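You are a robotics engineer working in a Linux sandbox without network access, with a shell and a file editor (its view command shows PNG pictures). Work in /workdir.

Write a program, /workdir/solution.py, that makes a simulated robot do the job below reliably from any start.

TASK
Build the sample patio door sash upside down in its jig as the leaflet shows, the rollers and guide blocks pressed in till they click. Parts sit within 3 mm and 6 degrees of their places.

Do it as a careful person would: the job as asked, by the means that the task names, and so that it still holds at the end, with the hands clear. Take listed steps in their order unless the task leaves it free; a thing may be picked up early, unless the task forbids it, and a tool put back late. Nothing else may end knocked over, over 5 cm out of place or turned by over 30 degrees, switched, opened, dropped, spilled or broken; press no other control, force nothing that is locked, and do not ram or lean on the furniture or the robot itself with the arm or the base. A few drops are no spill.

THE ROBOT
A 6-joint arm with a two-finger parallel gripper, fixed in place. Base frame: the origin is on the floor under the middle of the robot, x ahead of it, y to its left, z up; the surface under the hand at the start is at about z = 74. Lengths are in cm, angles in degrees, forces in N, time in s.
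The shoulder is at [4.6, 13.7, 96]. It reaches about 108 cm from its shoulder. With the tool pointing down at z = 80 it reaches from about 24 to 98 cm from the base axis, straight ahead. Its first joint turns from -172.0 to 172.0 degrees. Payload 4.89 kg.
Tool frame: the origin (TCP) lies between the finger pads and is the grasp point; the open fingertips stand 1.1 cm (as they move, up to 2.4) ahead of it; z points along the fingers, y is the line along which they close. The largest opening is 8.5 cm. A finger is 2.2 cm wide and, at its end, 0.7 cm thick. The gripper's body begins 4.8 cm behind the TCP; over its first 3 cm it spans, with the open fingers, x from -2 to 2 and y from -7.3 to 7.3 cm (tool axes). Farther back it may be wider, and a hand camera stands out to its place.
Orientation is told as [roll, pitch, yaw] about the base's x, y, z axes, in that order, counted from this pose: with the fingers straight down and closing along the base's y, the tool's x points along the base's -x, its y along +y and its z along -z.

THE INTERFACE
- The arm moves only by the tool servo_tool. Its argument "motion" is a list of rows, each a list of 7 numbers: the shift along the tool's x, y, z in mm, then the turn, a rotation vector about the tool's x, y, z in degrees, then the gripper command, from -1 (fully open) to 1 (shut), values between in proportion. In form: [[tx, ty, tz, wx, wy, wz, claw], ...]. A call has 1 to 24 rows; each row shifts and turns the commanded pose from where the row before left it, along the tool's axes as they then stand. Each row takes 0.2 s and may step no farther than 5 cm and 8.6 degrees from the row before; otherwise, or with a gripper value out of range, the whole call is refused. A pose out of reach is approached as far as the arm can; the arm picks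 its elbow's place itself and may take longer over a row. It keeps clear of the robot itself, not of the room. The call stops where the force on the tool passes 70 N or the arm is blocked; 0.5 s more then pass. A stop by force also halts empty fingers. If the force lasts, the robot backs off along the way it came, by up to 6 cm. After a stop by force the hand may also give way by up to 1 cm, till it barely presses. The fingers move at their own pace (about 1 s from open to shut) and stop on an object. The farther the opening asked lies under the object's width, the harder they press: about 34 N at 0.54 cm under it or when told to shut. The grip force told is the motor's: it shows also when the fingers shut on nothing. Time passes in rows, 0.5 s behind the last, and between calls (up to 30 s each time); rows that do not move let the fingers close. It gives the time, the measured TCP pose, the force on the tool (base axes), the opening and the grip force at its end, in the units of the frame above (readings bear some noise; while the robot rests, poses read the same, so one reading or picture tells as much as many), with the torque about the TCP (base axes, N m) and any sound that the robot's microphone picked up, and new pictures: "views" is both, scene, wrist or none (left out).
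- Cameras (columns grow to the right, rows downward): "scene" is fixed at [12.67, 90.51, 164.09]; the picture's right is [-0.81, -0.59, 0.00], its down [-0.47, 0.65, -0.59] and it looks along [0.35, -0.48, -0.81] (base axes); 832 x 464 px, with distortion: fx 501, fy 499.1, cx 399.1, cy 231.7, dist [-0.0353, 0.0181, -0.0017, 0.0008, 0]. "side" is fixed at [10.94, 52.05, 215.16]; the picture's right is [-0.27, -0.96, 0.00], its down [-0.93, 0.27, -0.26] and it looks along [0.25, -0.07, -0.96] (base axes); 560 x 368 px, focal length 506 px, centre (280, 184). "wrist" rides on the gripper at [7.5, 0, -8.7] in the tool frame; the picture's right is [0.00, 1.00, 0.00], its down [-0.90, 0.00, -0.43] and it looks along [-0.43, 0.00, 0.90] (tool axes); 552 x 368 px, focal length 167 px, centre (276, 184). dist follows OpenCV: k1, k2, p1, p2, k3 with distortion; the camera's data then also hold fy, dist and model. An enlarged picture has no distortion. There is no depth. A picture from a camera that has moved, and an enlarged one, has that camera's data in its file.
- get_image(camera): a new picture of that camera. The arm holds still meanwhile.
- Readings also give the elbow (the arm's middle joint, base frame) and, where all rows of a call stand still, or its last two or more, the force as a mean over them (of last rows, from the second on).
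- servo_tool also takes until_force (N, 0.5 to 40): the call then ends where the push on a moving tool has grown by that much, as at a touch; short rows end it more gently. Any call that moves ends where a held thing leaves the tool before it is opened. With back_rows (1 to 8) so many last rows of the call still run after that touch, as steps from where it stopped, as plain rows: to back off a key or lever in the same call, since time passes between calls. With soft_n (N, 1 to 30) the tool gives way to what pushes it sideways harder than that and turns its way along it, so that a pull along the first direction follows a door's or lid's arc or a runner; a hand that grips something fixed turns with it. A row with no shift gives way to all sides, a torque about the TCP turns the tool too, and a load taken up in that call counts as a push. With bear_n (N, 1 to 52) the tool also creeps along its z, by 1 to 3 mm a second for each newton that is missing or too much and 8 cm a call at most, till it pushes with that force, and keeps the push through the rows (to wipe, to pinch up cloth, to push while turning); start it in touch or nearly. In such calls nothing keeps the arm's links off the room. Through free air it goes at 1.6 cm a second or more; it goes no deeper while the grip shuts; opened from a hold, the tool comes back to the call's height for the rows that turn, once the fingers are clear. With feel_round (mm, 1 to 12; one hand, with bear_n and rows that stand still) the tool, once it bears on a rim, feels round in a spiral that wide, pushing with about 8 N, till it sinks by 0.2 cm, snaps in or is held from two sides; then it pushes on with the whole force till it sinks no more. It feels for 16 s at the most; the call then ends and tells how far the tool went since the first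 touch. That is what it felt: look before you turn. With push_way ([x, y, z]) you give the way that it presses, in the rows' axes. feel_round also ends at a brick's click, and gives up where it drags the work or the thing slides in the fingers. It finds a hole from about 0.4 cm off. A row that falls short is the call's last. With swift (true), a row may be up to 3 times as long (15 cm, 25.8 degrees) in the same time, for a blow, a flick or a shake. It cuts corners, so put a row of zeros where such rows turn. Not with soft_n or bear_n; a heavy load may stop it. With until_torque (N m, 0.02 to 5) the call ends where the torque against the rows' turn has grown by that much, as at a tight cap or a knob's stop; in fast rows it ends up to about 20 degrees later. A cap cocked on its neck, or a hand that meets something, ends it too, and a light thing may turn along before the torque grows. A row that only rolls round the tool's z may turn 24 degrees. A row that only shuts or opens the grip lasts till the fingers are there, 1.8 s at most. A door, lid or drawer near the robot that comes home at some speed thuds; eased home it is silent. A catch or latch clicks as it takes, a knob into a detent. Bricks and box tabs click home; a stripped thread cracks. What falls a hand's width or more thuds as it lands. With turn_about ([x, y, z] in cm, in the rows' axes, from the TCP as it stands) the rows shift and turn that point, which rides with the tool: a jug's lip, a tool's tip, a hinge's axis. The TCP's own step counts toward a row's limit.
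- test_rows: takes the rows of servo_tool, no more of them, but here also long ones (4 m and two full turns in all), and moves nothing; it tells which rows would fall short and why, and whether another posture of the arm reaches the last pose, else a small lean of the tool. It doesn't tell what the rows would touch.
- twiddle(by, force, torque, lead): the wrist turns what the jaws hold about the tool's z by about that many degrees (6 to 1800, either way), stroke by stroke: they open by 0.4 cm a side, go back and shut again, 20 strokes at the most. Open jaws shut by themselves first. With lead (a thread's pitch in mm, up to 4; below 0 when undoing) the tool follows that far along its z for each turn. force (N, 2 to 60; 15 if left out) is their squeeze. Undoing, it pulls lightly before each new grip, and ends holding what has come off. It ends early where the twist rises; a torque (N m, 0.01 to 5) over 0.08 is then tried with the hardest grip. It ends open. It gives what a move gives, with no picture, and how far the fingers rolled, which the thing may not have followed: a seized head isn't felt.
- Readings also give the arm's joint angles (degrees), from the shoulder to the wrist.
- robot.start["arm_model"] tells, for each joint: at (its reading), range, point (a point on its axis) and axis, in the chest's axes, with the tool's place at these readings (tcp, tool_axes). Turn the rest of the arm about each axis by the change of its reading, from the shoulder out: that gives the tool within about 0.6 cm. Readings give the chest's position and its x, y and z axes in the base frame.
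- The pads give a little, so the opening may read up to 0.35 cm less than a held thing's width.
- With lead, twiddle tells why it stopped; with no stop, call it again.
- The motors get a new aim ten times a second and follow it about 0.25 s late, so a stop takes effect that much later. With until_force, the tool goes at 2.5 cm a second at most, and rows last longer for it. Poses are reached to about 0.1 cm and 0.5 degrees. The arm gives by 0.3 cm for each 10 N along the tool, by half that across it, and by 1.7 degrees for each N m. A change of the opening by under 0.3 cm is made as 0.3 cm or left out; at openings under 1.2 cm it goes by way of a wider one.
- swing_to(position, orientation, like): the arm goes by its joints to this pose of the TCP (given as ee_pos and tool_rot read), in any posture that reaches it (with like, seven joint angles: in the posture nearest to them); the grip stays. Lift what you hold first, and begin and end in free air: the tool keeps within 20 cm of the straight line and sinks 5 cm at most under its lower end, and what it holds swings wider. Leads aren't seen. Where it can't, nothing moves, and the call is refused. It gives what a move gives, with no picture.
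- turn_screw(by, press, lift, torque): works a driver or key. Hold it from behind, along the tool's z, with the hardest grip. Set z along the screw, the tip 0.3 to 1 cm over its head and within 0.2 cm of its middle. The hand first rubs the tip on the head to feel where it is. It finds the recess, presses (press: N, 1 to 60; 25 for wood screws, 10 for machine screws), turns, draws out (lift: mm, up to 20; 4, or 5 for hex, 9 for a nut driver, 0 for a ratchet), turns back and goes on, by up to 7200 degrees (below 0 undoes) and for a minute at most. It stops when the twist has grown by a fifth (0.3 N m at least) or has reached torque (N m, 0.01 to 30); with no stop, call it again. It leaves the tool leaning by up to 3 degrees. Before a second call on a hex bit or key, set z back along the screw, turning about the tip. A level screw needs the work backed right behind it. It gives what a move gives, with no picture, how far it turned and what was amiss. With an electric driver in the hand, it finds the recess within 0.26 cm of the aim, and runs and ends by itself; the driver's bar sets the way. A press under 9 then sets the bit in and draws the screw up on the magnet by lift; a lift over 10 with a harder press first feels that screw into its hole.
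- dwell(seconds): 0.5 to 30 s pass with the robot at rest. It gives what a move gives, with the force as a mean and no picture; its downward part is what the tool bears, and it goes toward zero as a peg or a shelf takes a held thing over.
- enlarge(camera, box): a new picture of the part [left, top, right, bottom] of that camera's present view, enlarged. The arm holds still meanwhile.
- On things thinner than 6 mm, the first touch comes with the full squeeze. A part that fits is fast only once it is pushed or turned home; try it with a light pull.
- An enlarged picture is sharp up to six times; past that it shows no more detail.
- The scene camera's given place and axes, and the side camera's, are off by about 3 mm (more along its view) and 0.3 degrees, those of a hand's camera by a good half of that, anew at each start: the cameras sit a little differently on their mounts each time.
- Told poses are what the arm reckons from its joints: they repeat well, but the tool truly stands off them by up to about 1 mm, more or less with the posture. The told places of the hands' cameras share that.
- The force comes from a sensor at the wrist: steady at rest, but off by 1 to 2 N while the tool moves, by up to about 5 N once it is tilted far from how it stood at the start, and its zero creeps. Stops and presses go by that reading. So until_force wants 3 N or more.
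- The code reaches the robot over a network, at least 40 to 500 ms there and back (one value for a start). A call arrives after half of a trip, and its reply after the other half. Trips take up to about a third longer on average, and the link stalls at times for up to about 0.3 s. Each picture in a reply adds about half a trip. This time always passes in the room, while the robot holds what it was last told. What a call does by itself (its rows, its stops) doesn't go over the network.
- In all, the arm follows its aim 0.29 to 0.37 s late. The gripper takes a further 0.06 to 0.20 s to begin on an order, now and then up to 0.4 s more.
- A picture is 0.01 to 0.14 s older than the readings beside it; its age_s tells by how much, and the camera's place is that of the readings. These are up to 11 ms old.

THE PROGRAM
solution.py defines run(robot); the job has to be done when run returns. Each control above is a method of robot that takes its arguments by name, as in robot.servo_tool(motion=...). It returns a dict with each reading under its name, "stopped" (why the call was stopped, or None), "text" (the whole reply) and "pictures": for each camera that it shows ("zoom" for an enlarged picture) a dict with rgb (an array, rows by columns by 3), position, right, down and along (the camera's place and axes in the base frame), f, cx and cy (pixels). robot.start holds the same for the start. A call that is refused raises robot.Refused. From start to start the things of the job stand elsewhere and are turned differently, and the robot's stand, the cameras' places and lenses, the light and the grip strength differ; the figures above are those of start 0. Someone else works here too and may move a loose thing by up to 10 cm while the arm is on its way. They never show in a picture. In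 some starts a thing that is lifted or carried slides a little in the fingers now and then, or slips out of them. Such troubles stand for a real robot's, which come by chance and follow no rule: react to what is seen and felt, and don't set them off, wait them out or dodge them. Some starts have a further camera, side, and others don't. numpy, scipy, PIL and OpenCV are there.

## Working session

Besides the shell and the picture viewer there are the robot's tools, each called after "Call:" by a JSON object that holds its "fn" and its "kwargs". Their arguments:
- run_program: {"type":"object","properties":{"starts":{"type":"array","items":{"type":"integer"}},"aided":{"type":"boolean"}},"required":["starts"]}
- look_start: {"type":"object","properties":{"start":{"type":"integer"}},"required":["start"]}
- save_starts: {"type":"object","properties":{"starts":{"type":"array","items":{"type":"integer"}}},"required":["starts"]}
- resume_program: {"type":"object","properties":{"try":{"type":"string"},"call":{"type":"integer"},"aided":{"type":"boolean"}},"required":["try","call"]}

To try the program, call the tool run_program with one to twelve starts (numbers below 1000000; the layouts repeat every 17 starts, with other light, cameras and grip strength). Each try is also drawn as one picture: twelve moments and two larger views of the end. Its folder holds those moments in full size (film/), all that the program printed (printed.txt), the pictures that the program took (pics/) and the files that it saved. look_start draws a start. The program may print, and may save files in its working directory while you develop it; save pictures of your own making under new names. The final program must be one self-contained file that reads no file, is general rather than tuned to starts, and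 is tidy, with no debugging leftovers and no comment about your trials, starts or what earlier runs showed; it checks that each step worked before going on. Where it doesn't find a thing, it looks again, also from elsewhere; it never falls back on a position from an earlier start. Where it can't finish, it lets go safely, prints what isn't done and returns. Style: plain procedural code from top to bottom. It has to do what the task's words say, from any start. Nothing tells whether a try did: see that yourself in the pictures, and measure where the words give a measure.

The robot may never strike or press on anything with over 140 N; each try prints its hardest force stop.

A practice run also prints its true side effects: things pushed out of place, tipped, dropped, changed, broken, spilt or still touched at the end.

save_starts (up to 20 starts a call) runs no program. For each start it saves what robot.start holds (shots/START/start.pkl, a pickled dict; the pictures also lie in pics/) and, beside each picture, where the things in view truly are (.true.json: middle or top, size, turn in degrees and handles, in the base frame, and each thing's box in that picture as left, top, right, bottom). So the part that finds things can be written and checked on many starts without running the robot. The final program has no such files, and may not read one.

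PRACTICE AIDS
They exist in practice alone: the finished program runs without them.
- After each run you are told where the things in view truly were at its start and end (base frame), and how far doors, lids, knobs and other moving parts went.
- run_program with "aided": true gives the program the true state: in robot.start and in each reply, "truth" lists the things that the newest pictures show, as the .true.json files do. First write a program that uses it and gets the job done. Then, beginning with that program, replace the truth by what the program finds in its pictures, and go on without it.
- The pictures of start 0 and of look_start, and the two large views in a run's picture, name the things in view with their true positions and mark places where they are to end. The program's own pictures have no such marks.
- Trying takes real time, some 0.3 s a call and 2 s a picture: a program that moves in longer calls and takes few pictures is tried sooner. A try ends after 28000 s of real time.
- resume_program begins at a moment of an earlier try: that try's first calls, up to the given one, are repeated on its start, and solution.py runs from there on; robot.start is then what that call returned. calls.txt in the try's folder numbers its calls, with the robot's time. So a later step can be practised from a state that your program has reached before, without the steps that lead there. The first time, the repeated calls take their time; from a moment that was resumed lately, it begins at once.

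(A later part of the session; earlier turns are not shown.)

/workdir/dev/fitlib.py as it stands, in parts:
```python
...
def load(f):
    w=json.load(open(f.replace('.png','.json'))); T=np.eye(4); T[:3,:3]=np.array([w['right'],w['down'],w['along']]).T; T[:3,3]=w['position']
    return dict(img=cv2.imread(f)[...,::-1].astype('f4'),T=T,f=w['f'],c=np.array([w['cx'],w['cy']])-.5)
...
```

View /workdir/pics/a.png

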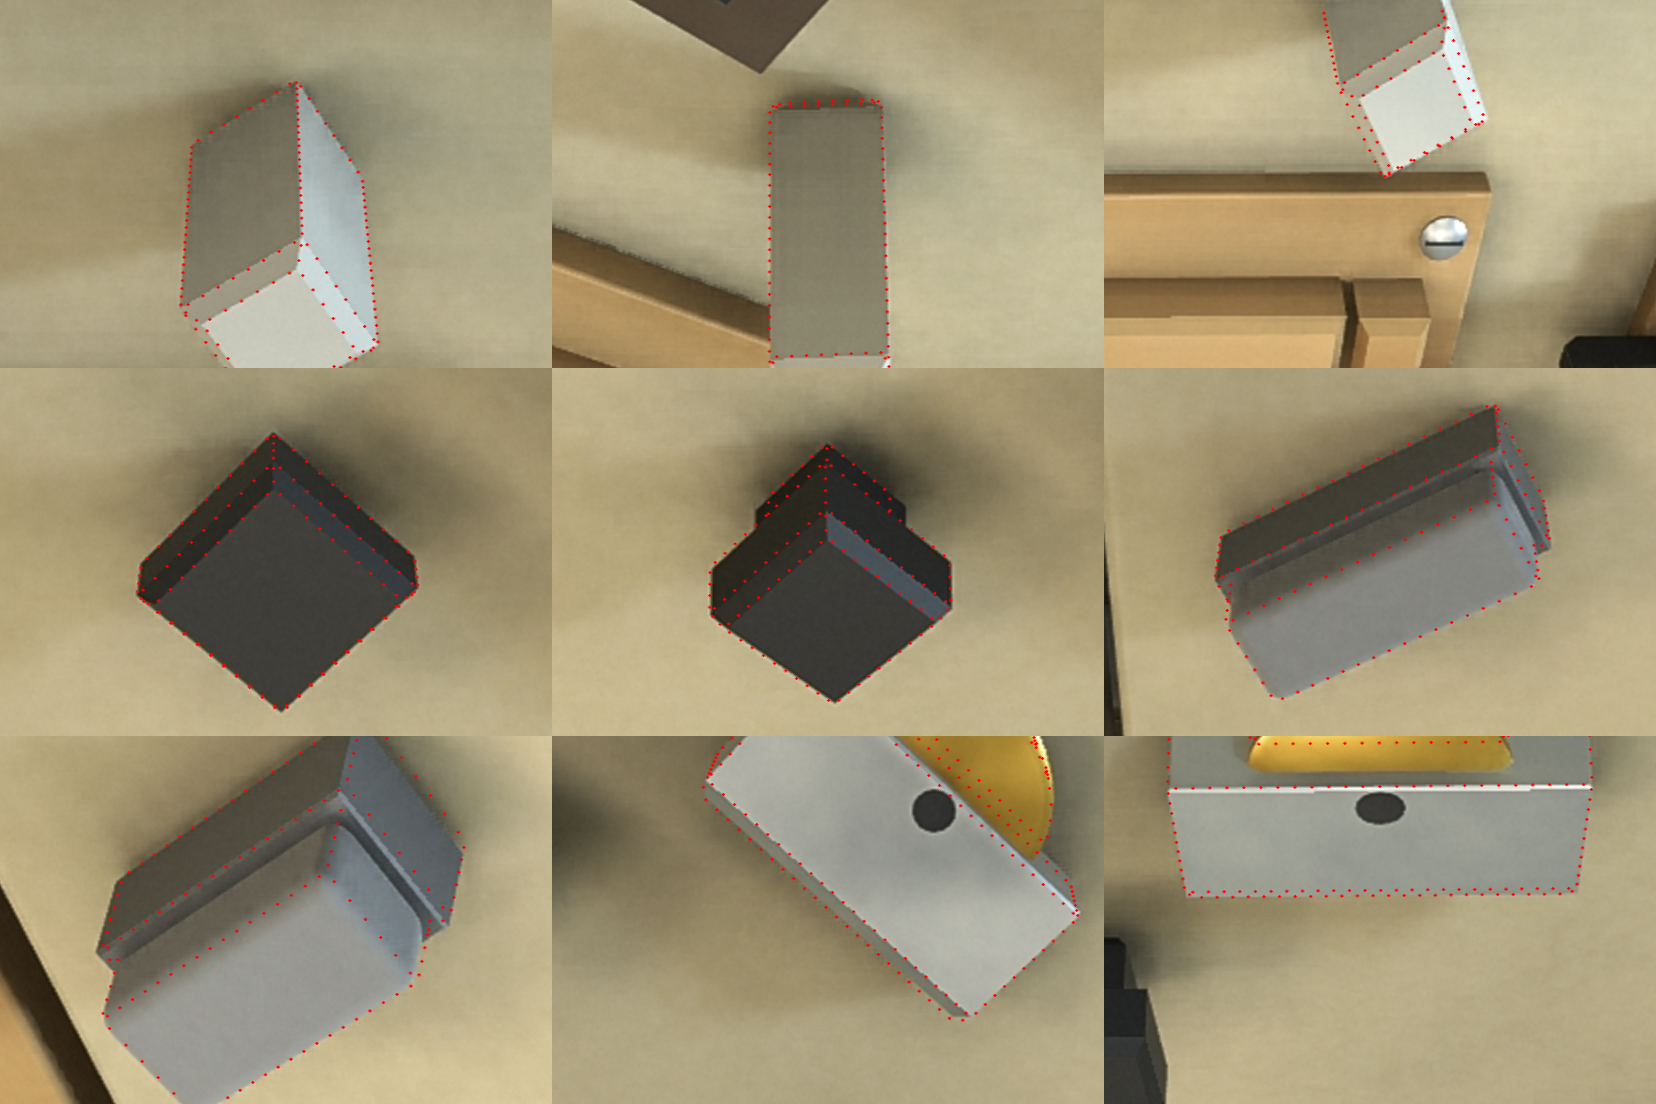

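```bash
cd /workdir; ls; cat dev/fitlib.py; ls dev runs shots/0 shots/0/pics
```

```text
dev
pics
runs
shots
solution.py
src
start0
import numpy as np, cv2, json, glob, pickle
from scipy.spatial.transform import Rotation as Rot
from scipy.ndimage import gaussian_filter1d
def frame(pos=(0,0,0),rv=(0,0,0)):
    T=np.eye(4); T[:3,:3]=Rot.from_rotvec(rv,degrees=True).as_matrix(); T[:3,3]=pos; return T
def apply(T,P): return np.asarray(P,float)@T[:3,:3].T+T[:3,3]
inv=np.linalg.inv
def unit(v): return v/np.linalg.norm(v,axis=-1,keepdims=True)
def rect(hx,hy,cx=0,cy=0): return np.array([[cx+hx,cy+hy],[cx-hx,cy+hy],[cx-hx,cy-hy],[cx+hx,cy-hy]],float)
def loft(*levels):
    rings=[np.c_[o,np.full(len(o),z)] for z,o in levels]
    sides=[unit(np.cross(np.roll(a,-1,0)-a,b-a)) for a,b in zip(rings,rings[1:])]
    up=np.tile([0,0,1.],(len(rings[0]),1)); faces=[-up]+sides+[up]
    E=[np.stack([r,np.roll(r,-1,0),faces[i],faces[i+1]],1) for i,r in enumerate(rings)]
    E+=[np.stack([a,b,n,np.roll(n,1,0)],1) for a,b,n in zip(rings,rings[1:],sides)]
    N=np.vstack(sides+[[[0,0,-1],[0,0,1]]]); V=np.vstack(rings)
    return dict(edges=np.vstack(E),solids=[np.c_[N,(N@V.T).max(1)]])
def rim(o,z,s=1):
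    r=np.c_[o,np.full(len(o),z)]; up=np.tile([0,0,s*1.],(len(r),1))
    return dict(edges=np.stack([r,np.roll(r,-1,0),up,up],1),solids=[])
def join(*S): return dict(edges=np.vstack([s['edges'] for s in S]),solids=sum([s['solids'] for s in S],[]))
def moved(s,T):
    E=s['edges']@T[:3,:3].T; E[:,:2]+=T[:3,3]
    so=[]
    for h in s['solids']:
        n=h[:,:3]@T[:3,:3].T; so.append(np.c_[n,h[:,3]+n@T[:3,3]])
    return dict(edges=E,solids=so)
def hidden(P,eye,solids):
    out=np.zeros(len(P),bool)
    for h in solids:
        a=P@h[:,:3].T-h[:,3]; b=h[:,:3]@eye-h[:,3]
        t=a/np.where(np.abs(a-b)<1e-9,1e-9,a-b)
        enter=np.where(a>0,np.where(b>0,2,t),0).max(1); leave=np.where((a<=0)&(b>0),t,1).min(1)
        out|=enter<leave
    return out
def load(f):
    w=json.load(open(f.replace('.png','.json'))); T=np.eye(4); T[:3,:3]=np.array([w['right'],w['down'],w['along']]).T; T[:3,3]=w['position']
    return dict(img=cv2.imread(f)[...,::-1].astype('f4'),T=T,f=w['f'],c=np.array([w['cx'],w['cy']])-.5)
def project(v,P):
    q=(P-v['T'][:3,3])@v['T'][:3,:3]
    return q[...,:2]/np.maximum(q[...,2:],1e-3)*v['f']+v['c']
def match(v,shape,T,reach,blockers=(),piece=0.4):
    s=moved(shape,T); E=s['edges']; eye=v['T'][:3,3]
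    L=np.linalg.norm(E[:,1]-E[:,0],axis=1); n=np.maximum(1,np.round(L/piece)).astype(int)
    e=np.repeat(np.arange(len(E)),n); t=(np.arange(len(e))-np.repeat(np.cumsum(n)-n,n)+.5)/n[e]
    P=E[e,0]+t[:,None]*(E[e,1]-E[e,0]); ray=unit(eye-P)
    d1,d2=(ray*E[e,2]).sum(1),(ray*E[e,3]).sum(1)
    ok=(np.maximum(d1,d2)>0.03)&~hidden(P+0.02*(E[e,2]+E[e,3]),eye,s['solids']+list(blockers))
    half=(E[e,1]-E[e,0])/n[e,None]*0.4
    uv=project(v,P); tan=project(v,P+half)-uv
    h,w=v['img'].shape[:2]
    ok&=(uv[:,0]>4)&(uv[:,0]<w-5)&(uv[:,1]>4)&(uv[:,1]<h-5)&(np.linalg.norm(tan,axis=1)>0.5)
    e,t,uv,tan,sil=e[ok],t[ok],uv[ok],tan[ok],(d1*d2<0)[ok]
    if not len(e): return None
    nor=unit(tan)[:,::-1]*[1,-1]
    k=np.arange(-reach-3,reach+3.1,0.5)
    G=uv[:,None,None]+k[None,:,None,None]*nor[:,None,None]+np.linspace(-1,1,7)[None,None,:,None]*tan[:,None,None]
    G=G.reshape(len(e),-1,2).astype('f4')
    prof=cv2.remap(v['img'],G[...,0],G[...,1],cv2.INTER_LINEAR,borderMode=cv2.BORDER_REPLICATE).reshape(len(e),len(k),7,3).mean(2)
    g=np.linalg.norm(gaussian_filter1d(prof,1.6,axis=1,order=1),axis=2)*2
    pk=(g[:,1:-1]>=g[:,:-2])&(g[:,1:-1]>g[:,2:])&(np.abs(k[1:-1])<=reach)
    sc=pk*g[:,1:-1]**.6*np.exp(-(k[1:-1]/reach)**2*1.2)
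    j=sc.argmax(1)+1; i=np.arange(len(e)); a,b,c=g[i,j-1],g[i,j],g[i,j+1]
    off=k[j]+0.25*(a-c)/np.minimum(a-2*b+c,-1e-6)
    wt=(sc.max(1)>0)*b**2/(b**2+6**2)
    return dict(e=e,t=t,uv=uv+off[:,None]*nor,nor=nor,w=wt,off=off,g=b,sil=sil)
def resid(v,shape,T,m):
    E=shape['edges']; P=apply(T,E[m['e'],0]+m['t'][:,None]*(E[m['e'],1]-E[m['e'],0]))
    return ((project(v,P)-m['uv'])*m['nor']).sum(1)
def fit(scene,x0,sigma,reaches,verbose=True):
    x=np.array(x0,float); sigma=np.array(sigma,float)
    for reach in reaches:
        M=[match(v,s,T,reach) for v,s,T in scene(x)]
        f=lambda x:np.concatenate([resid(v,s,T,m) for (v,s,T),m in zip(scene(x),M) if m])
        w0=np.concatenate([m['w'] for m in M if m]); r=f(x)
        J=np.stack([(f(x+d*1e-3)-r)/1e-3 for d in np.eye(len(x))],1); dx=x*0
        for it in range(8):
            w=w0/(1+((r+J@dx)/max(reach*0.15,0.4))**2)
            H=J.T@(J*w[:,None])+np.diag(sigma**-2.)
            dx=-np.linalg.solve(H,J.T@(w*r)+(x-x0)/sigma**2)
        x+=dx
    if verbose: print('med res',np.median(np.abs(r+J@dx)[w0>.5]).round(3),'n',len(r))
    return x,np.sqrt(np.diag(inv(H)))
def draw(v,items,k=1,reach=2):
    im=cv2.resize(np.ascontiguousarray(v['img'][...,::-1]).clip(0,255).astype('u1'),None,fx=k,fy=k,interpolation=cv2.INTER_CUBIC)
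    for s,T in items:
        m=match(v,s,T,reach,piece=0.2)
        if not m: continue
        for p in m['uv']-m['off'][:,None]*m['nor']:
            cv2.circle(im,tuple(np.round(((p+.5)*k-.5)*16).astype(int)),14,(0,0,255),-1,cv2.LINE_AA,4)
    return im
dev:
base.py
base2.py
fitlib.py
mont.py
ortho.py

runs:
002_start0
003_start0
004_start0
005_start0
006_start0
007_start0
008_start0
009_start0
010_start0
011_start0

shots/0:
pics
start.pkl

shots/0/pics:
000_scene.json
000_scene.png
000_scene.true.json
000_side.json
000_side.png
000_side.true.json
000_wrist.json
000_wrist.png
000_wrist.true.json
```

```bash
cd /workdir; cat dev/base2.py; cat solution.py | head -150; cat shots/0/pics/000_scene.true.json | head -c 5000
```

```text
import numpy as np, cv2, pickle
from scipy.spatial.transform import Rotation as Rot
np.set_printoptions(precision=2,suppress=True,linewidth=160)
inv=np.linalg.inv
R0=np.diag([-1.,1,-1])
def frame(pos=(0,0,0),rv=(0,0,0)):
    T=np.eye(4); T[:3,:3]=Rot.from_rotvec(rv,degrees=True).as_matrix(); T[:3,3]=pos; return T
def tool(p,rpy):
    T=np.eye(4); T[:3,:3]=Rot.from_euler('xyz',rpy,degrees=True).as_matrix()@R0; T[:3,3]=p; return T
def rpy_of(T): return Rot.from_matrix(T[:3,:3]@R0).as_euler('xyz',degrees=True)
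_a=np.array([-0.4305,0,0.9026]); _a/=np.linalg.norm(_a)
M0=np.eye(4); M0[:3,:3]=np.array([[0,1,0],np.cross(_a,[0,1,0]),_a]).T; M0[:3,3]=[7.5,0,-8.75]
S={}
def meas(): return tool(S['r']['ee_pos'],S['r']['tool_rot'])
def init(robot,claw=-1):
    S.update(robot=robot,r=robot.start,claw=claw,out=open('o.txt','w',buffering=1)); S['aim']=meas()
def log(*a): print(*a,file=S['out'])
def say(tag=''):
    r=S['r']; ex=[l for l in r['text'].split('\n') if l.split(':')[0] not in ('time','ee_pos','tool_rot','ft_force','torque','gripper_width','gripper_force','joint angles','elbow','chest position','chest axes','mean force',"joints allow a turn about the tool's z of") and not l.startswith('stopped in row')]
    log(tag,'t',r['time'],r['ee_pos'],r['tool_rot'],'F',r['ft_force'],'T',r['torque'],'w',r['gripper_width'],r['gripper_force'],(r['stopped'] or '')[:30],*ex)
def rows_to(A,B,step,turn=8.):
    rv=Rot.from_matrix(A[:3,:3].T@B[:3,:3]).as_rotvec(degrees=True); d=B[:3,3]-A[:3,3]
    n=int(max(1,np.ceil(np.linalg.norm(d)/step),np.ceil(np.linalg.norm(rv)/turn)))
    rows=[];R=A[:3,:3]
    for i in range(n):
        rows.append([float(v) for v in (*(R.T@d/n*10),*(rv/n),S['claw'])]); R=R@Rot.from_rotvec(rv/n,degrees=True).as_matrix()
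    return rows
def go(*Ts,step=4.5,still=0,**kw):
    rows=[];A=S['aim']
    for T in Ts: rows+=rows_to(A,T,step); A=T
    rows+=[[0]*6+[S['claw']]]*still
    for i in range(0,len(rows),24):
        S['r']=S['robot'].servo_tool(motion=rows[i:i+24],**kw)
        if S['r']['stopped'] or 'bear_n' in kw or 'soft_n' in kw:
            m=meas(); A=A.copy(); d=Ts[-1][:3,3]-S['aim'][:3,3]
            if 'until_force' in kw and np.linalg.norm(d)>0:
                d/=np.linalg.norm(d); A[:3,3]+=d*(d@(m[:3,3]-A[:3,3]))
            else: A=m
            S['aim']=A; return S['r']
    S['aim']=A.copy(); return S['r']
def up(dz,T=None): return frame([0,0,dz])@(S['aim'] if T is None else T)
def settle(T): go(T@frame([0,0,-.3],[0,0,1.5]),T,still=1)
def grip(w):
    S['claw']=float(np.clip(1-w/4.26,-1,1)); S['r']=S['robot'].servo_tool(motion=[[0]*6+[S['claw']]])
def zoom(box=(230,170,322,231),cam='wrist'):
    p=S['robot'].enlarge(camera=cam,box=list(box))['pictures']['zoom']
    C=np.eye(4); C[:3,:3]=np.array([p['right'],p['down'],p['along']]).T; C[:3,3]=p['position']
    return C@inv(M0)
def szoom(P,k=6,cam='scene'):
    p=S['robot'].start['pictures'][cam] if cam in S['robot'].start['pictures'] else S['robot'].get_image(camera=cam)['pictures'][cam]
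    q=np.array(P)-p['position']; h,w=p['rgb'].shape[:2]
    u=p['cx']+p['f']*(q@p['right'])/(q@p['along']); v=p['cy']+p['f']*(q@p['down'])/(q@p['along'])
    S['robot'].enlarge(camera=cam,box=[int(u-w/2/k),int(v-h/2/k),int(u+w/2/k),int(v+h/2/k)])
def tip(w): return np.sqrt(5.715**2-(w/2-.55)**2)-3.27
def travel(T,z=104):
    A=S['aim'].copy(); A[2,3]=max(z,A[2,3]); B=T.copy(); B[2,3]=max(z,T[2,3]); go(A,B,T)
def pick(x,y,yaw,ztip,w,z=104):
    grip(w+2); T=tool([x,y,ztip+tip(w)],[0,0,yaw]); travel(up(3,T),z); settle(up(2.5,T)); go(T,step=1); grip(0); say('gripped'); go(up(4),step=1)
JX,JY=58.57,42.5
def tpick(name,x,y,ztip,w,z,mod=180,want=0,dx=0):
    for k in range(3):
        travel(tool([x,y,ztip+tip(w)+9],[0,0,want]),z)
        t=min([t for t in S['robot'].get_image(camera='wrist')['truth'] if t['name']==name],key=lambda t:np.hypot(t['centre'][0]-x,t['centre'][1]-y))
        d=np.hypot(t['centre'][0]-x,t['centre'][1]-y); x,y=t['centre'][:2]
        if d<1: break
        log('MOVED',t)
    pick(x+dx,y,(t['yaw']-want+mod/2)%mod-mod/2+want,ztip,w,0)
def put(T,lead,z,w,tag,force=12,over=.5):
    travel(up(lead+1.5,T),z); settle(up(lead,T)); zoom((184,140,368,263))
    go(up(-over,T),step=.25,until_force=force); miss=S['r']['ee_pos'][2]-T[2,3]; say(tag+' miss %.2f'%miss)
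    assert miss<1.2
    grip(w+1.6); go(up(4))
def scan(T,tag,depth,rng=(-2.5,-2,-1.5,-1,-.5,0,.5,1,1.5,2,2.5)):
    for ax in (0,1):
        o=[]
        for d in rng:
            e=np.zeros(3); e[ax]=d/10; U=frame(e)@T
            go(up(.9,U),up(.4,U)); go(up(-depth,U),step=.15,until_force=5); o.append('%.1f:%.2f'%(d,T[2,3]-S['r']['ee_pos'][2]))
            U[2,3]=T[2,3]+.9; go(U)
        log(tag,'ax',ax,*o)
import numpy as np, cv2, pickle
from scipy.spatial.transform import Rotation as Rot
np.set_printoptions(precision=2,suppress=True,linewidth=160)
inv=np.linalg.inv
R0=np.diag([-1.,1,-1])
def frame(pos=(0,0,0),rv=(0,0,0)):
    T=np.eye(4); T[:3,:3]=Rot.from_rotvec(rv,degrees=True).as_matrix(); T[:3,3]=pos; return T
def tool(p,rpy):
    T=np.eye(4); T[:3,:3]=Rot.from_euler('xyz',rpy,degrees=True).as_matrix()@R0; T[:3,3]=p; return T
def rpy_of(T): return Rot.from_matrix(T[:3,:3]@R0).as_euler('xyz',degrees=True)
_a=np.array([-0.4305,0,0.9026]); _a/=np.linalg.norm(_a)
M0=np.eye(4); M0[:3,:3]=np.array([[0,1,0],np.cross(_a,[0,1,0]),_a]).T; M0[:3,3]=[7.5,0,-8.75]
S={}
def meas(): return tool(S['r']['ee_pos'],S['r']['tool_rot'])
def init(robot,claw=-1):
    S.update(robot=robot,r=robot.start,claw=claw,out=open('o.txt','w',buffering=1)); S['aim']=meas()
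def log(*a): print(*a,file=S['out'])
def say(tag=''):
    r=S['r']; ex=[l for l in r['text'].split('\n') if l.split(':')[0] not in ('time','ee_pos','tool_rot','ft_force','torque','gripper_width','gripper_force','joint angles','elbow','chest position','chest axes','mean force',"joints allow a turn about the tool's z of") and not l.startswith('stopped in row')]
    log(tag,'t',r['time'],r['ee_pos'],r['tool_rot'],'F',r['ft_force'],'T',r['torque'],'w',r['gripper_width'],r['gripper_force'],(r['stopped'] or '')[:30],*ex)
def rows_to(A,B,step,turn=8.):
    rv=Rot.from_matrix(A[:3,:3].T@B[:3,:3]).as_rotvec(degrees=True); d=B[:3,3]-A[:3,3]
    n=int(max(1,np.ceil(np.linalg.norm(d)/step),np.ceil(np.linalg.norm(rv)/turn)))
    rows=[];R=A[:3,:3]
    for i in range(n):
        rows.append([float(v) for v in (*(R.T@d/n*10),*(rv/n),S['claw'])]); R=R@Rot.from_rotvec(rv/n,degrees=True).as_matrix()
    return rows
def go(*Ts,step=4.5,still=0,**kw):
    rows=[];A=S['aim']
    for T in Ts: rows+=rows_to(A,T,step); A=T
    rows+=[[0]*6+[S['claw']]]*still
    for i in range(0,len(rows),24):
        S['r']=S['robot'].servo_tool(motion=rows[i:i+24],**kw)
        if S['r']['stopped'] or 'bear_n' in kw or 'soft_n' in kw:
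            m=meas(); A=A.copy(); d=Ts[-1][:3,3]-S['aim'][:3,3]
            if 'until_force' in kw and np.linalg.norm(d)>0:
                d/=np.linalg.norm(d); A[:3,3]+=d*(d@(m[:3,3]-A[:3,3]))
            else: A=m
            S['aim']=A; return S['r']
    S['aim']=A.copy(); return S['r']
def up(dz,T=None): return frame([0,0,dz])@(S['aim'] if T is None else T)
def settle(T): go(T@frame([0,0,-.3],[0,0,1.5]),T,still=1)
def grip(w):
    S['claw']=float(np.clip(1-w/4.26,-1,1)); S['r']=S['robot'].servo_tool(motion=[[0]*6+[S['claw']]])
def zoom(box=(230,170,322,231),cam='wrist'):
    p=S['robot'].enlarge(camera=cam,box=list(box))['pictures']['zoom']
    C=np.eye(4); C[:3,:3]=np.array([p['right'],p['down'],p['along']]).T; C[:3,3]=p['position']
    return C@inv(M0)
def szoom(P,k=6,cam='scene'):
    p=S['robot'].start['pictures'][cam] if cam in S['robot'].start['pictures'] else S['robot'].get_image(camera=cam)['pictures'][cam]
    q=np.array(P)-p['position']; h,w=p['rgb'].shape[:2]
    u=p['cx']+p['f']*(q@p['right'])/(q@p['along']); v=p['cy']+p['f']*(q@p['down'])/(q@p['along'])
    S['robot'].enlarge(camera=cam,box=[int(u-w/2/k),int(v-h/2/k),int(u+w/2/k),int(v+h/2/k)])
def tip(w): return np.sqrt(5.715**2-(w/2-.55)**2)-3.27
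def travel(T,z=104):
    A=S['aim'].copy(); A[2,3]=max(z,A[2,3]); B=T.copy(); B[2,3]=max(z,T[2,3]); go(A,B,T)
def pick(x,y,yaw,ztip,w,z=104):
    grip(w+2); T=tool([x,y,ztip+tip(w)],[0,0,yaw]); travel(up(3,T),z); settle(up(2.5,T)); go(T,step=1); grip(0); say('gripped'); go(up(4),step=1)
JX,JY=58.57,42.5
def tpick(name,x,y,ztip,w,z,mod=180,want=0,dx=0):
    for k in range(3):
        travel(tool([x,y,ztip+tip(w)+9],[0,0,want]),z)
        t=min([t for t in S['robot'].get_image(camera='wrist')['truth'] if t['name']==name],key=lambda t:np.hypot(t['centre'][0]-x,t['centre'][1]-y))
        d=np.hypot(t['centre'][0]-x,t['centre'][1]-y); x,y=t['centre'][:2]
        if d<1: break
        log('MOVED',t)
    pick(x+dx,y,(t['yaw']-want+mod/2)%mod-mod/2+want,ztip,w,0)
def put(T,lead,z,w,tag,force=12,over=.5):
    travel(up(lead+1.5,T),z); settle(up(lead,T)); zoom((184,140,368,263))
    go(up(-over,T),step=.25,until_force=force); miss=S['r']['ee_pos'][2]-T[2,3]; say(tag+' miss %.2f'%miss)
    assert miss<1.2
    grip(w+1.6); go(up(4))
def scan(T,tag,depth,rng=(-2.5,-2,-1.5,-1,-.5,0,.5,1,1.5,2,2.5)):
    for ax in (0,1):
        o=[]
        for d in rng:
            e=np.zeros(3); e[ax]=d/10; U=frame(e)@T
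            go(up(.9,U),up(.4,U)); go(up(-depth,U),step=.15,until_force=5); o.append('%.1f:%.2f'%(d,T[2,3]-S['r']['ee_pos'][2]))
            U[2,3]=T[2,3]+.9; go(U)
        log(tag,'ax',ax,*o)
def run(robot):
    init(robot); JX,JY=58.53,42.5
    settle(up(1)); S['aim']=meas()
    tpick('head rail',46.0,69.72,75,2.6,97,180,90)
    put(tool([JX,JY,75.8+tip(2.6)],[0,0,90]),2.2,97,2.6,'head')
    tpick('corner peg',50.3,53.8,77,1.6,93,90)
    put(tool([JX,JY+9.9,75.5+3+tip(1.6)],[0,0,0]),3,93,1.6,'peg')
    tpick('corner peg',41.0,56.9,77,1.6,93,90)
    put(tool([JX,JY-9.9,75.5+3+tip(1.6)],[0,0,0]),3,96,1.6,'peg')
    tpick('sash stile',62.5,19,83,2.6,96,360)
    put(tool([JX,JY+9.9,78+9+tip(2.6)],[0,0,-90]),3,104,2.6,'stile')
    tpick('sash stile',67.4,34.1,83,2.6,98,360,60)
    put(tool([JX,JY-9.9,78+9+tip(2.6)],[0,0,90]),3,104,2.6,'stile')
    tpick('acrylic pane',57.2,67.4,85.7,.6,100,180,90,-.1); zoom((138,20,414,204))
    T=tool([JX,JY,90+10.9+tip(.6)],[0,0,90]); travel(up(1,T),106); settle(up(.5,T)); zoom((138,20,414,204)); szoom([JX,JY+9,90])
    scan(T,'pane',.8)
    go(up(.9,T),up(.4,T)); go(up(-13,T),step=.6,until_force=10); say('pane'); grip(2.4); go(up(4)); zoom((138,20,414,204))
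    robot.get_image(camera='scene')
{"time_s": 0.0, "things": [{"name": "head rail", "centre": [46.0, 69.7, 75.6], "size": [23.0, 2.6, 3.2], "yaw": -92.0, "tilt": 0, "foot_top_z": [74.0, 77.2], "box": [265, 302, 363, 408]}, {"name": "corner peg", "centre": [51.1, 71.7, 76.5], "size": [1.6, 1.6, 5.0], "yaw": 2.0, "tilt": 0, "foot_top_z": [74.0, 79.0], "box": [281, 333, 298, 353]}, {"name": "corner peg", "centre": [50.3, 53.8, 76.5], "size": [1.6, 1.6, 5.0], "yaw": 32.0, "tilt": 0, "foot_top_z": [74.0, 79.0], "box": [347, 270, 357, 288]}, {"name": "corner peg", "centre": [41.0, 56.9, 76.5], "size": [1.6, 1.6, 5.0], "yaw": -129.0, "tilt": 0, "foot_top_z": [74.0, 79.0], "box": [374, 304, 385, 324]}, {"name": "corner peg", "centre": [64.7, 80.7, 76.5], "size": [1.6, 1.6, 5.0], "yaw": 114.0, "tilt": 0, "foot_top_z": [74.0, 79.0], "box": [193, 329, 213, 348]}, {"name": "sash stile", "centre": [62.5, 19.0, 80.0], "size": [3.2, 2.6, 12.0], "yaw": -43.0, "tilt": 0, "foot_top_z": [74.0, 86.0], "box": [397, 120, 411, 167]}, {"name": "sash stile", "centre": [67.4, 34.1, 80.0], "size": [3.2, 2.6, 12.0], "yaw": 73.0, "tilt": 0, "foot_top_z": [74.0, 86.0], "box": [336, 148, 358, 197]}, {"name": "acrylic pane", "centre": [57.2, 67.4, 81.5], "size": [17.4, 0.6, 13.4], "yaw": -90.0, "tilt": 2, "foot_top_z": [74.8, 88.2], "box": [233, 247, 312, 346]}, {"name": "roller rail", "centre": [43.3, 39.2, 76.2], "size": [23.0, 2.6, 4.4], "yaw": -97.0, "tilt": 0, "foot_top_z": [74.0, 78.4], "box": [379, 209, 461, 291]}, {"name": "dust seal", "centre": [43.3, 3.6, 75.2], "size": [3.6, 1.4, 2.4], "yaw": -63.0, "tilt": 0, "foot_top_z": [74.0, 76.4], "box": [498, 147, 505, 164]}, {"name": "sash roller", "centre": [48.5, 21.9, 74.7], "size": [5.0, 1.4, 3.7], "yaw": -135.0, "tilt": 90, "foot_top_z": [74.0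, 75.4], "box": [432, 183, 455, 199]}, {"name": "guide block", "centre": [64.1, 24.6, 75.1], "size": [2.2, 2.2, 2.2], "yaw": 112.0, "tilt": 0, "foot_top_z": [74.0, 76.2], "box": [379, 163, 390, 174]}, {"name": "sash roller", "centre": [78.2, 35.8, 74.7], "size": [5.0, 1.4, 3.7], "yaw": -90.0, "tilt": 90, "foot_top_z": [74.0, 75.4], "box": [307, 162, 319, 179]}, {"name": "guide block", "centre": [49.2, 15.1, 75.1], "size": [2.2, 2.2, 2.2], "yaw": 136.0, "tilt": 0, "foot_top_z": [74.0, 76.2], "box": [452, 166, 464, 177]}, {"name": "oil bottle", "centre": [67.0, -4.3, 78.9], "size": [3.4, 3.4, 9.8], "yaw": -90.0, "tilt": 0, "foot_top_z": [74.0, 83.8], "box": [433, 75, 447, 109]}, {"name": "track brush", "centre": [63.7, -10.3, 78.3], "size": [2.2, 2.2, 8.6], "yaw": -90.0, "tilt": 0, "foot_top_z": [74.0, 82.6], "box": [457, 70, 468, 101]}]}
```

View /workdir/start0/pics/000_scene.png

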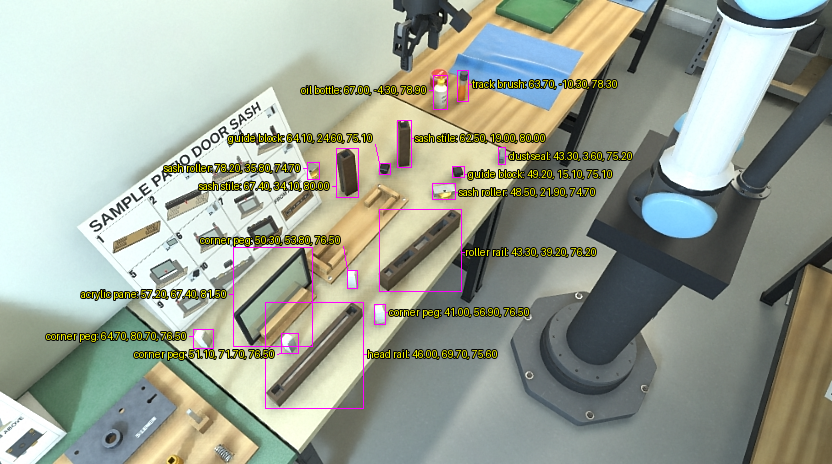

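```bash
cd /workdir; cat dev/mont.py; python3 dev/mont.py pics/m1.png 3 $(for i in 1 2 3 4 5 6 7 8 9; do echo shots/$i/pics/000_scene.png; done); python3 - <<'E'
import json,pickle,numpy as np
for s in range(17):
    st=pickle.load(open(f'shots/{s}/start.pkl','rb'))
    T={}
    for c in ('scene','side','wrist'):
        for t in json.load(open(f'shots/{s}/pics/000_{c}.true.json'))['things']:
            T[(t['name'],tuple(t['centre']))]=t
    P=np.array([t['centre'] for t in T.values() if t['name'] in ('head rail','corner peg','sash stile','acrylic pane','roller rail','dust seal','sash roller','guide block')])
    print(s,st['ee_pos'],st['tool_rot'],len(P),P.min(0)[:2],P.max(0)[:2],np.round(st['pictures']['scene']['position']),np.round(st['pictures']['side']['position']), st['chest position'] if 'chest position' in st else '')
print(st.keys())
E
```

```text
import cv2,numpy as np,sys
def mont(ims,out,cols=3,w=552,h=368):
    T=[]
    for i in ims:
        if isinstance(i,str): i=cv2.imread(i)
        s=min(w/i.shape[1],h/i.shape[0])
        if abs(s-1)>1e-6: i=cv2.resize(i,None,fx=s,fy=s,interpolation=cv2.INTER_AREA if s<1 else cv2.INTER_CUBIC)
        c=np.zeros((h,w,3),np.uint8); c[:min(h,i.shape[0]),:min(w,i.shape[1])]=i[:h,:w]; T.append(c)
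    while len(T)%cols: T.append(T[0]*0)
    cv2.imwrite(out,np.vstack([np.hstack(T[k:k+cols]) for k in range(0,len(T),cols)]))
if __name__=='__main__':
    mont(sys.argv[3:],sys.argv[1],int(sys.argv[2]))
0 [58.96, 18.88, 106.2] [-0.2, -0.1, 0.3] 14 [41.   3.6] [78.2 80.7] [ 13.  91. 164.] [ 11.  52. 215.] [-0.01, 0.01, 96.0]
1 [24.19, 38.94, 106.77] [0.0, 0.0, 0.1] 14 [44.1 16.3] [78.2 78.8] [ 16. 116. 151.] [ 56.  34. 184.] [-0.0, -0.01, 96.0]
2 [42.55, 37.7, 106.85] [0.0, 0.1, 0.0] 14 [49.1 -5.5] [79.4 72.3] [ 19.  97. 147.] [ 66.  61. 178.] [0.01, -0.02, 95.99]
3 [51.6, 21.89, 98.25] [0.0, 0.0, 0.0] 14 [53.5 -2.2] [91.7 63.6] [ 26.  97. 192.] [ 42.  35. 178.] [-0.01, -0.01, 96.0]
4 [34.92, 26.43, 108.87] [0.0, 0.0, 0.0] 14 [47.6  0.2] [80.9 68.9] [ 36.  92. 159.] [ 71.  31. 177.] [0.01, 0.01, 96.0]
5 [25.15, 53.37, 102.01] [0.0, 0.0, 0.0] 14 [55.6 13. ] [89.2 82.4] [ 43. 103. 163.] [ 22.  44. 176.] [-0.0, 0.01, 96.0]
6 [11.7, 51.78, 105.1] [0.0, 0.0, 0.0] 14 [40.4  9.2] [72.5 77.6] [ 19. -19. 154.] [ 26.  44. 184.] [0.0, 0.0, 96.0]
7 [58.82, 5.29, 104.25] [-0.1, 0.0, 0.0] 14 [47.5 -4.7] [76.5 64.6] [ 37. 106. 145.] [ 24.  41. 179.] [-0.01, 0.01, 95.99]
8 [34.07, 42.82, 99.6] [0.0, 0.0, 0.1] 14 [56.   3.1] [87.4 73.8] [ 46. 111. 150.] [ 29.  28. 181.] [-0.01, -0.0, 95.99]
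9 [58.65, 7.32, 103.79] [-0.1, 0.0, 0.0] 14 [48.4  8. ] [78.1 74.2] [ 40. 115. 145.] [ 12.  57. 211.] [0.0, 0.01, 96.0]
10 [53.68, 16.04, 98.67] [0.2, 0.1, 0.1] 14 [52.3 -3.5] [78.  68.1] [ 29. 110. 141.] [ 62.  44. 185.] [-0.0, 0.02, 96.01]
11 [54.1, 14.78, 105.55] [0.2, 0.0, 0.0] 14 [49.3  7.3] [90.8 81.1] [  4. 128. 165.] [ 18.  68. 207.] [-0.0, 0.01, 96.02]
12 [43.6, 30.69, 106.14] [0.0, 0.0, 0.1] 14 [50.3  3.8] [83.8 72.3] [ 10. 115. 177.] [ 52.  32. 181.] [0.02, -0.01, 95.99]
13 [32.0, 40.7, 106.91] [-0.1, 0.0, 0.0] 14 [54.6 16.6] [86.5 79.5] [ 33. 109. 154.] [ 37.  49. 178.] [-0.01, -0.0, 96.01]
14 [54.17, 3.99, 105.07] [0.0, 0.0, 0.1] 14 [48.5  2.6] [84.1 69.1] [ 30.  85. 165.] [ 74.  37. 180.] [0.0, 0.0, 96.0]
15 [55.01, 10.27, 99.08] [-0.1, 0.0, 0.0] 14 [63.6 -0.1] [98.7 71.9] [ 15.  97. 189.] [ 44.  34. 181.] [0.02, 0.0, 95.99]
16 [55.99, 2.4, 105.68] [0.0, 0.0, 0.0] 14 [48.1 -0.1] [79.1 78. ] [ 21.  80. 167.] [ 47.  28. 218.] [0.01, -0.01, 96.01]
dict_keys(['stopped', 'text', 'time', 'ee_pos', 'tool_rot', 'ft_force', 'torque', 'gripper_width', 'gripper_force', 'joint angles', 'elbow', 'chest position', 'chest axes', 'pictures', 'arm_model'])
```

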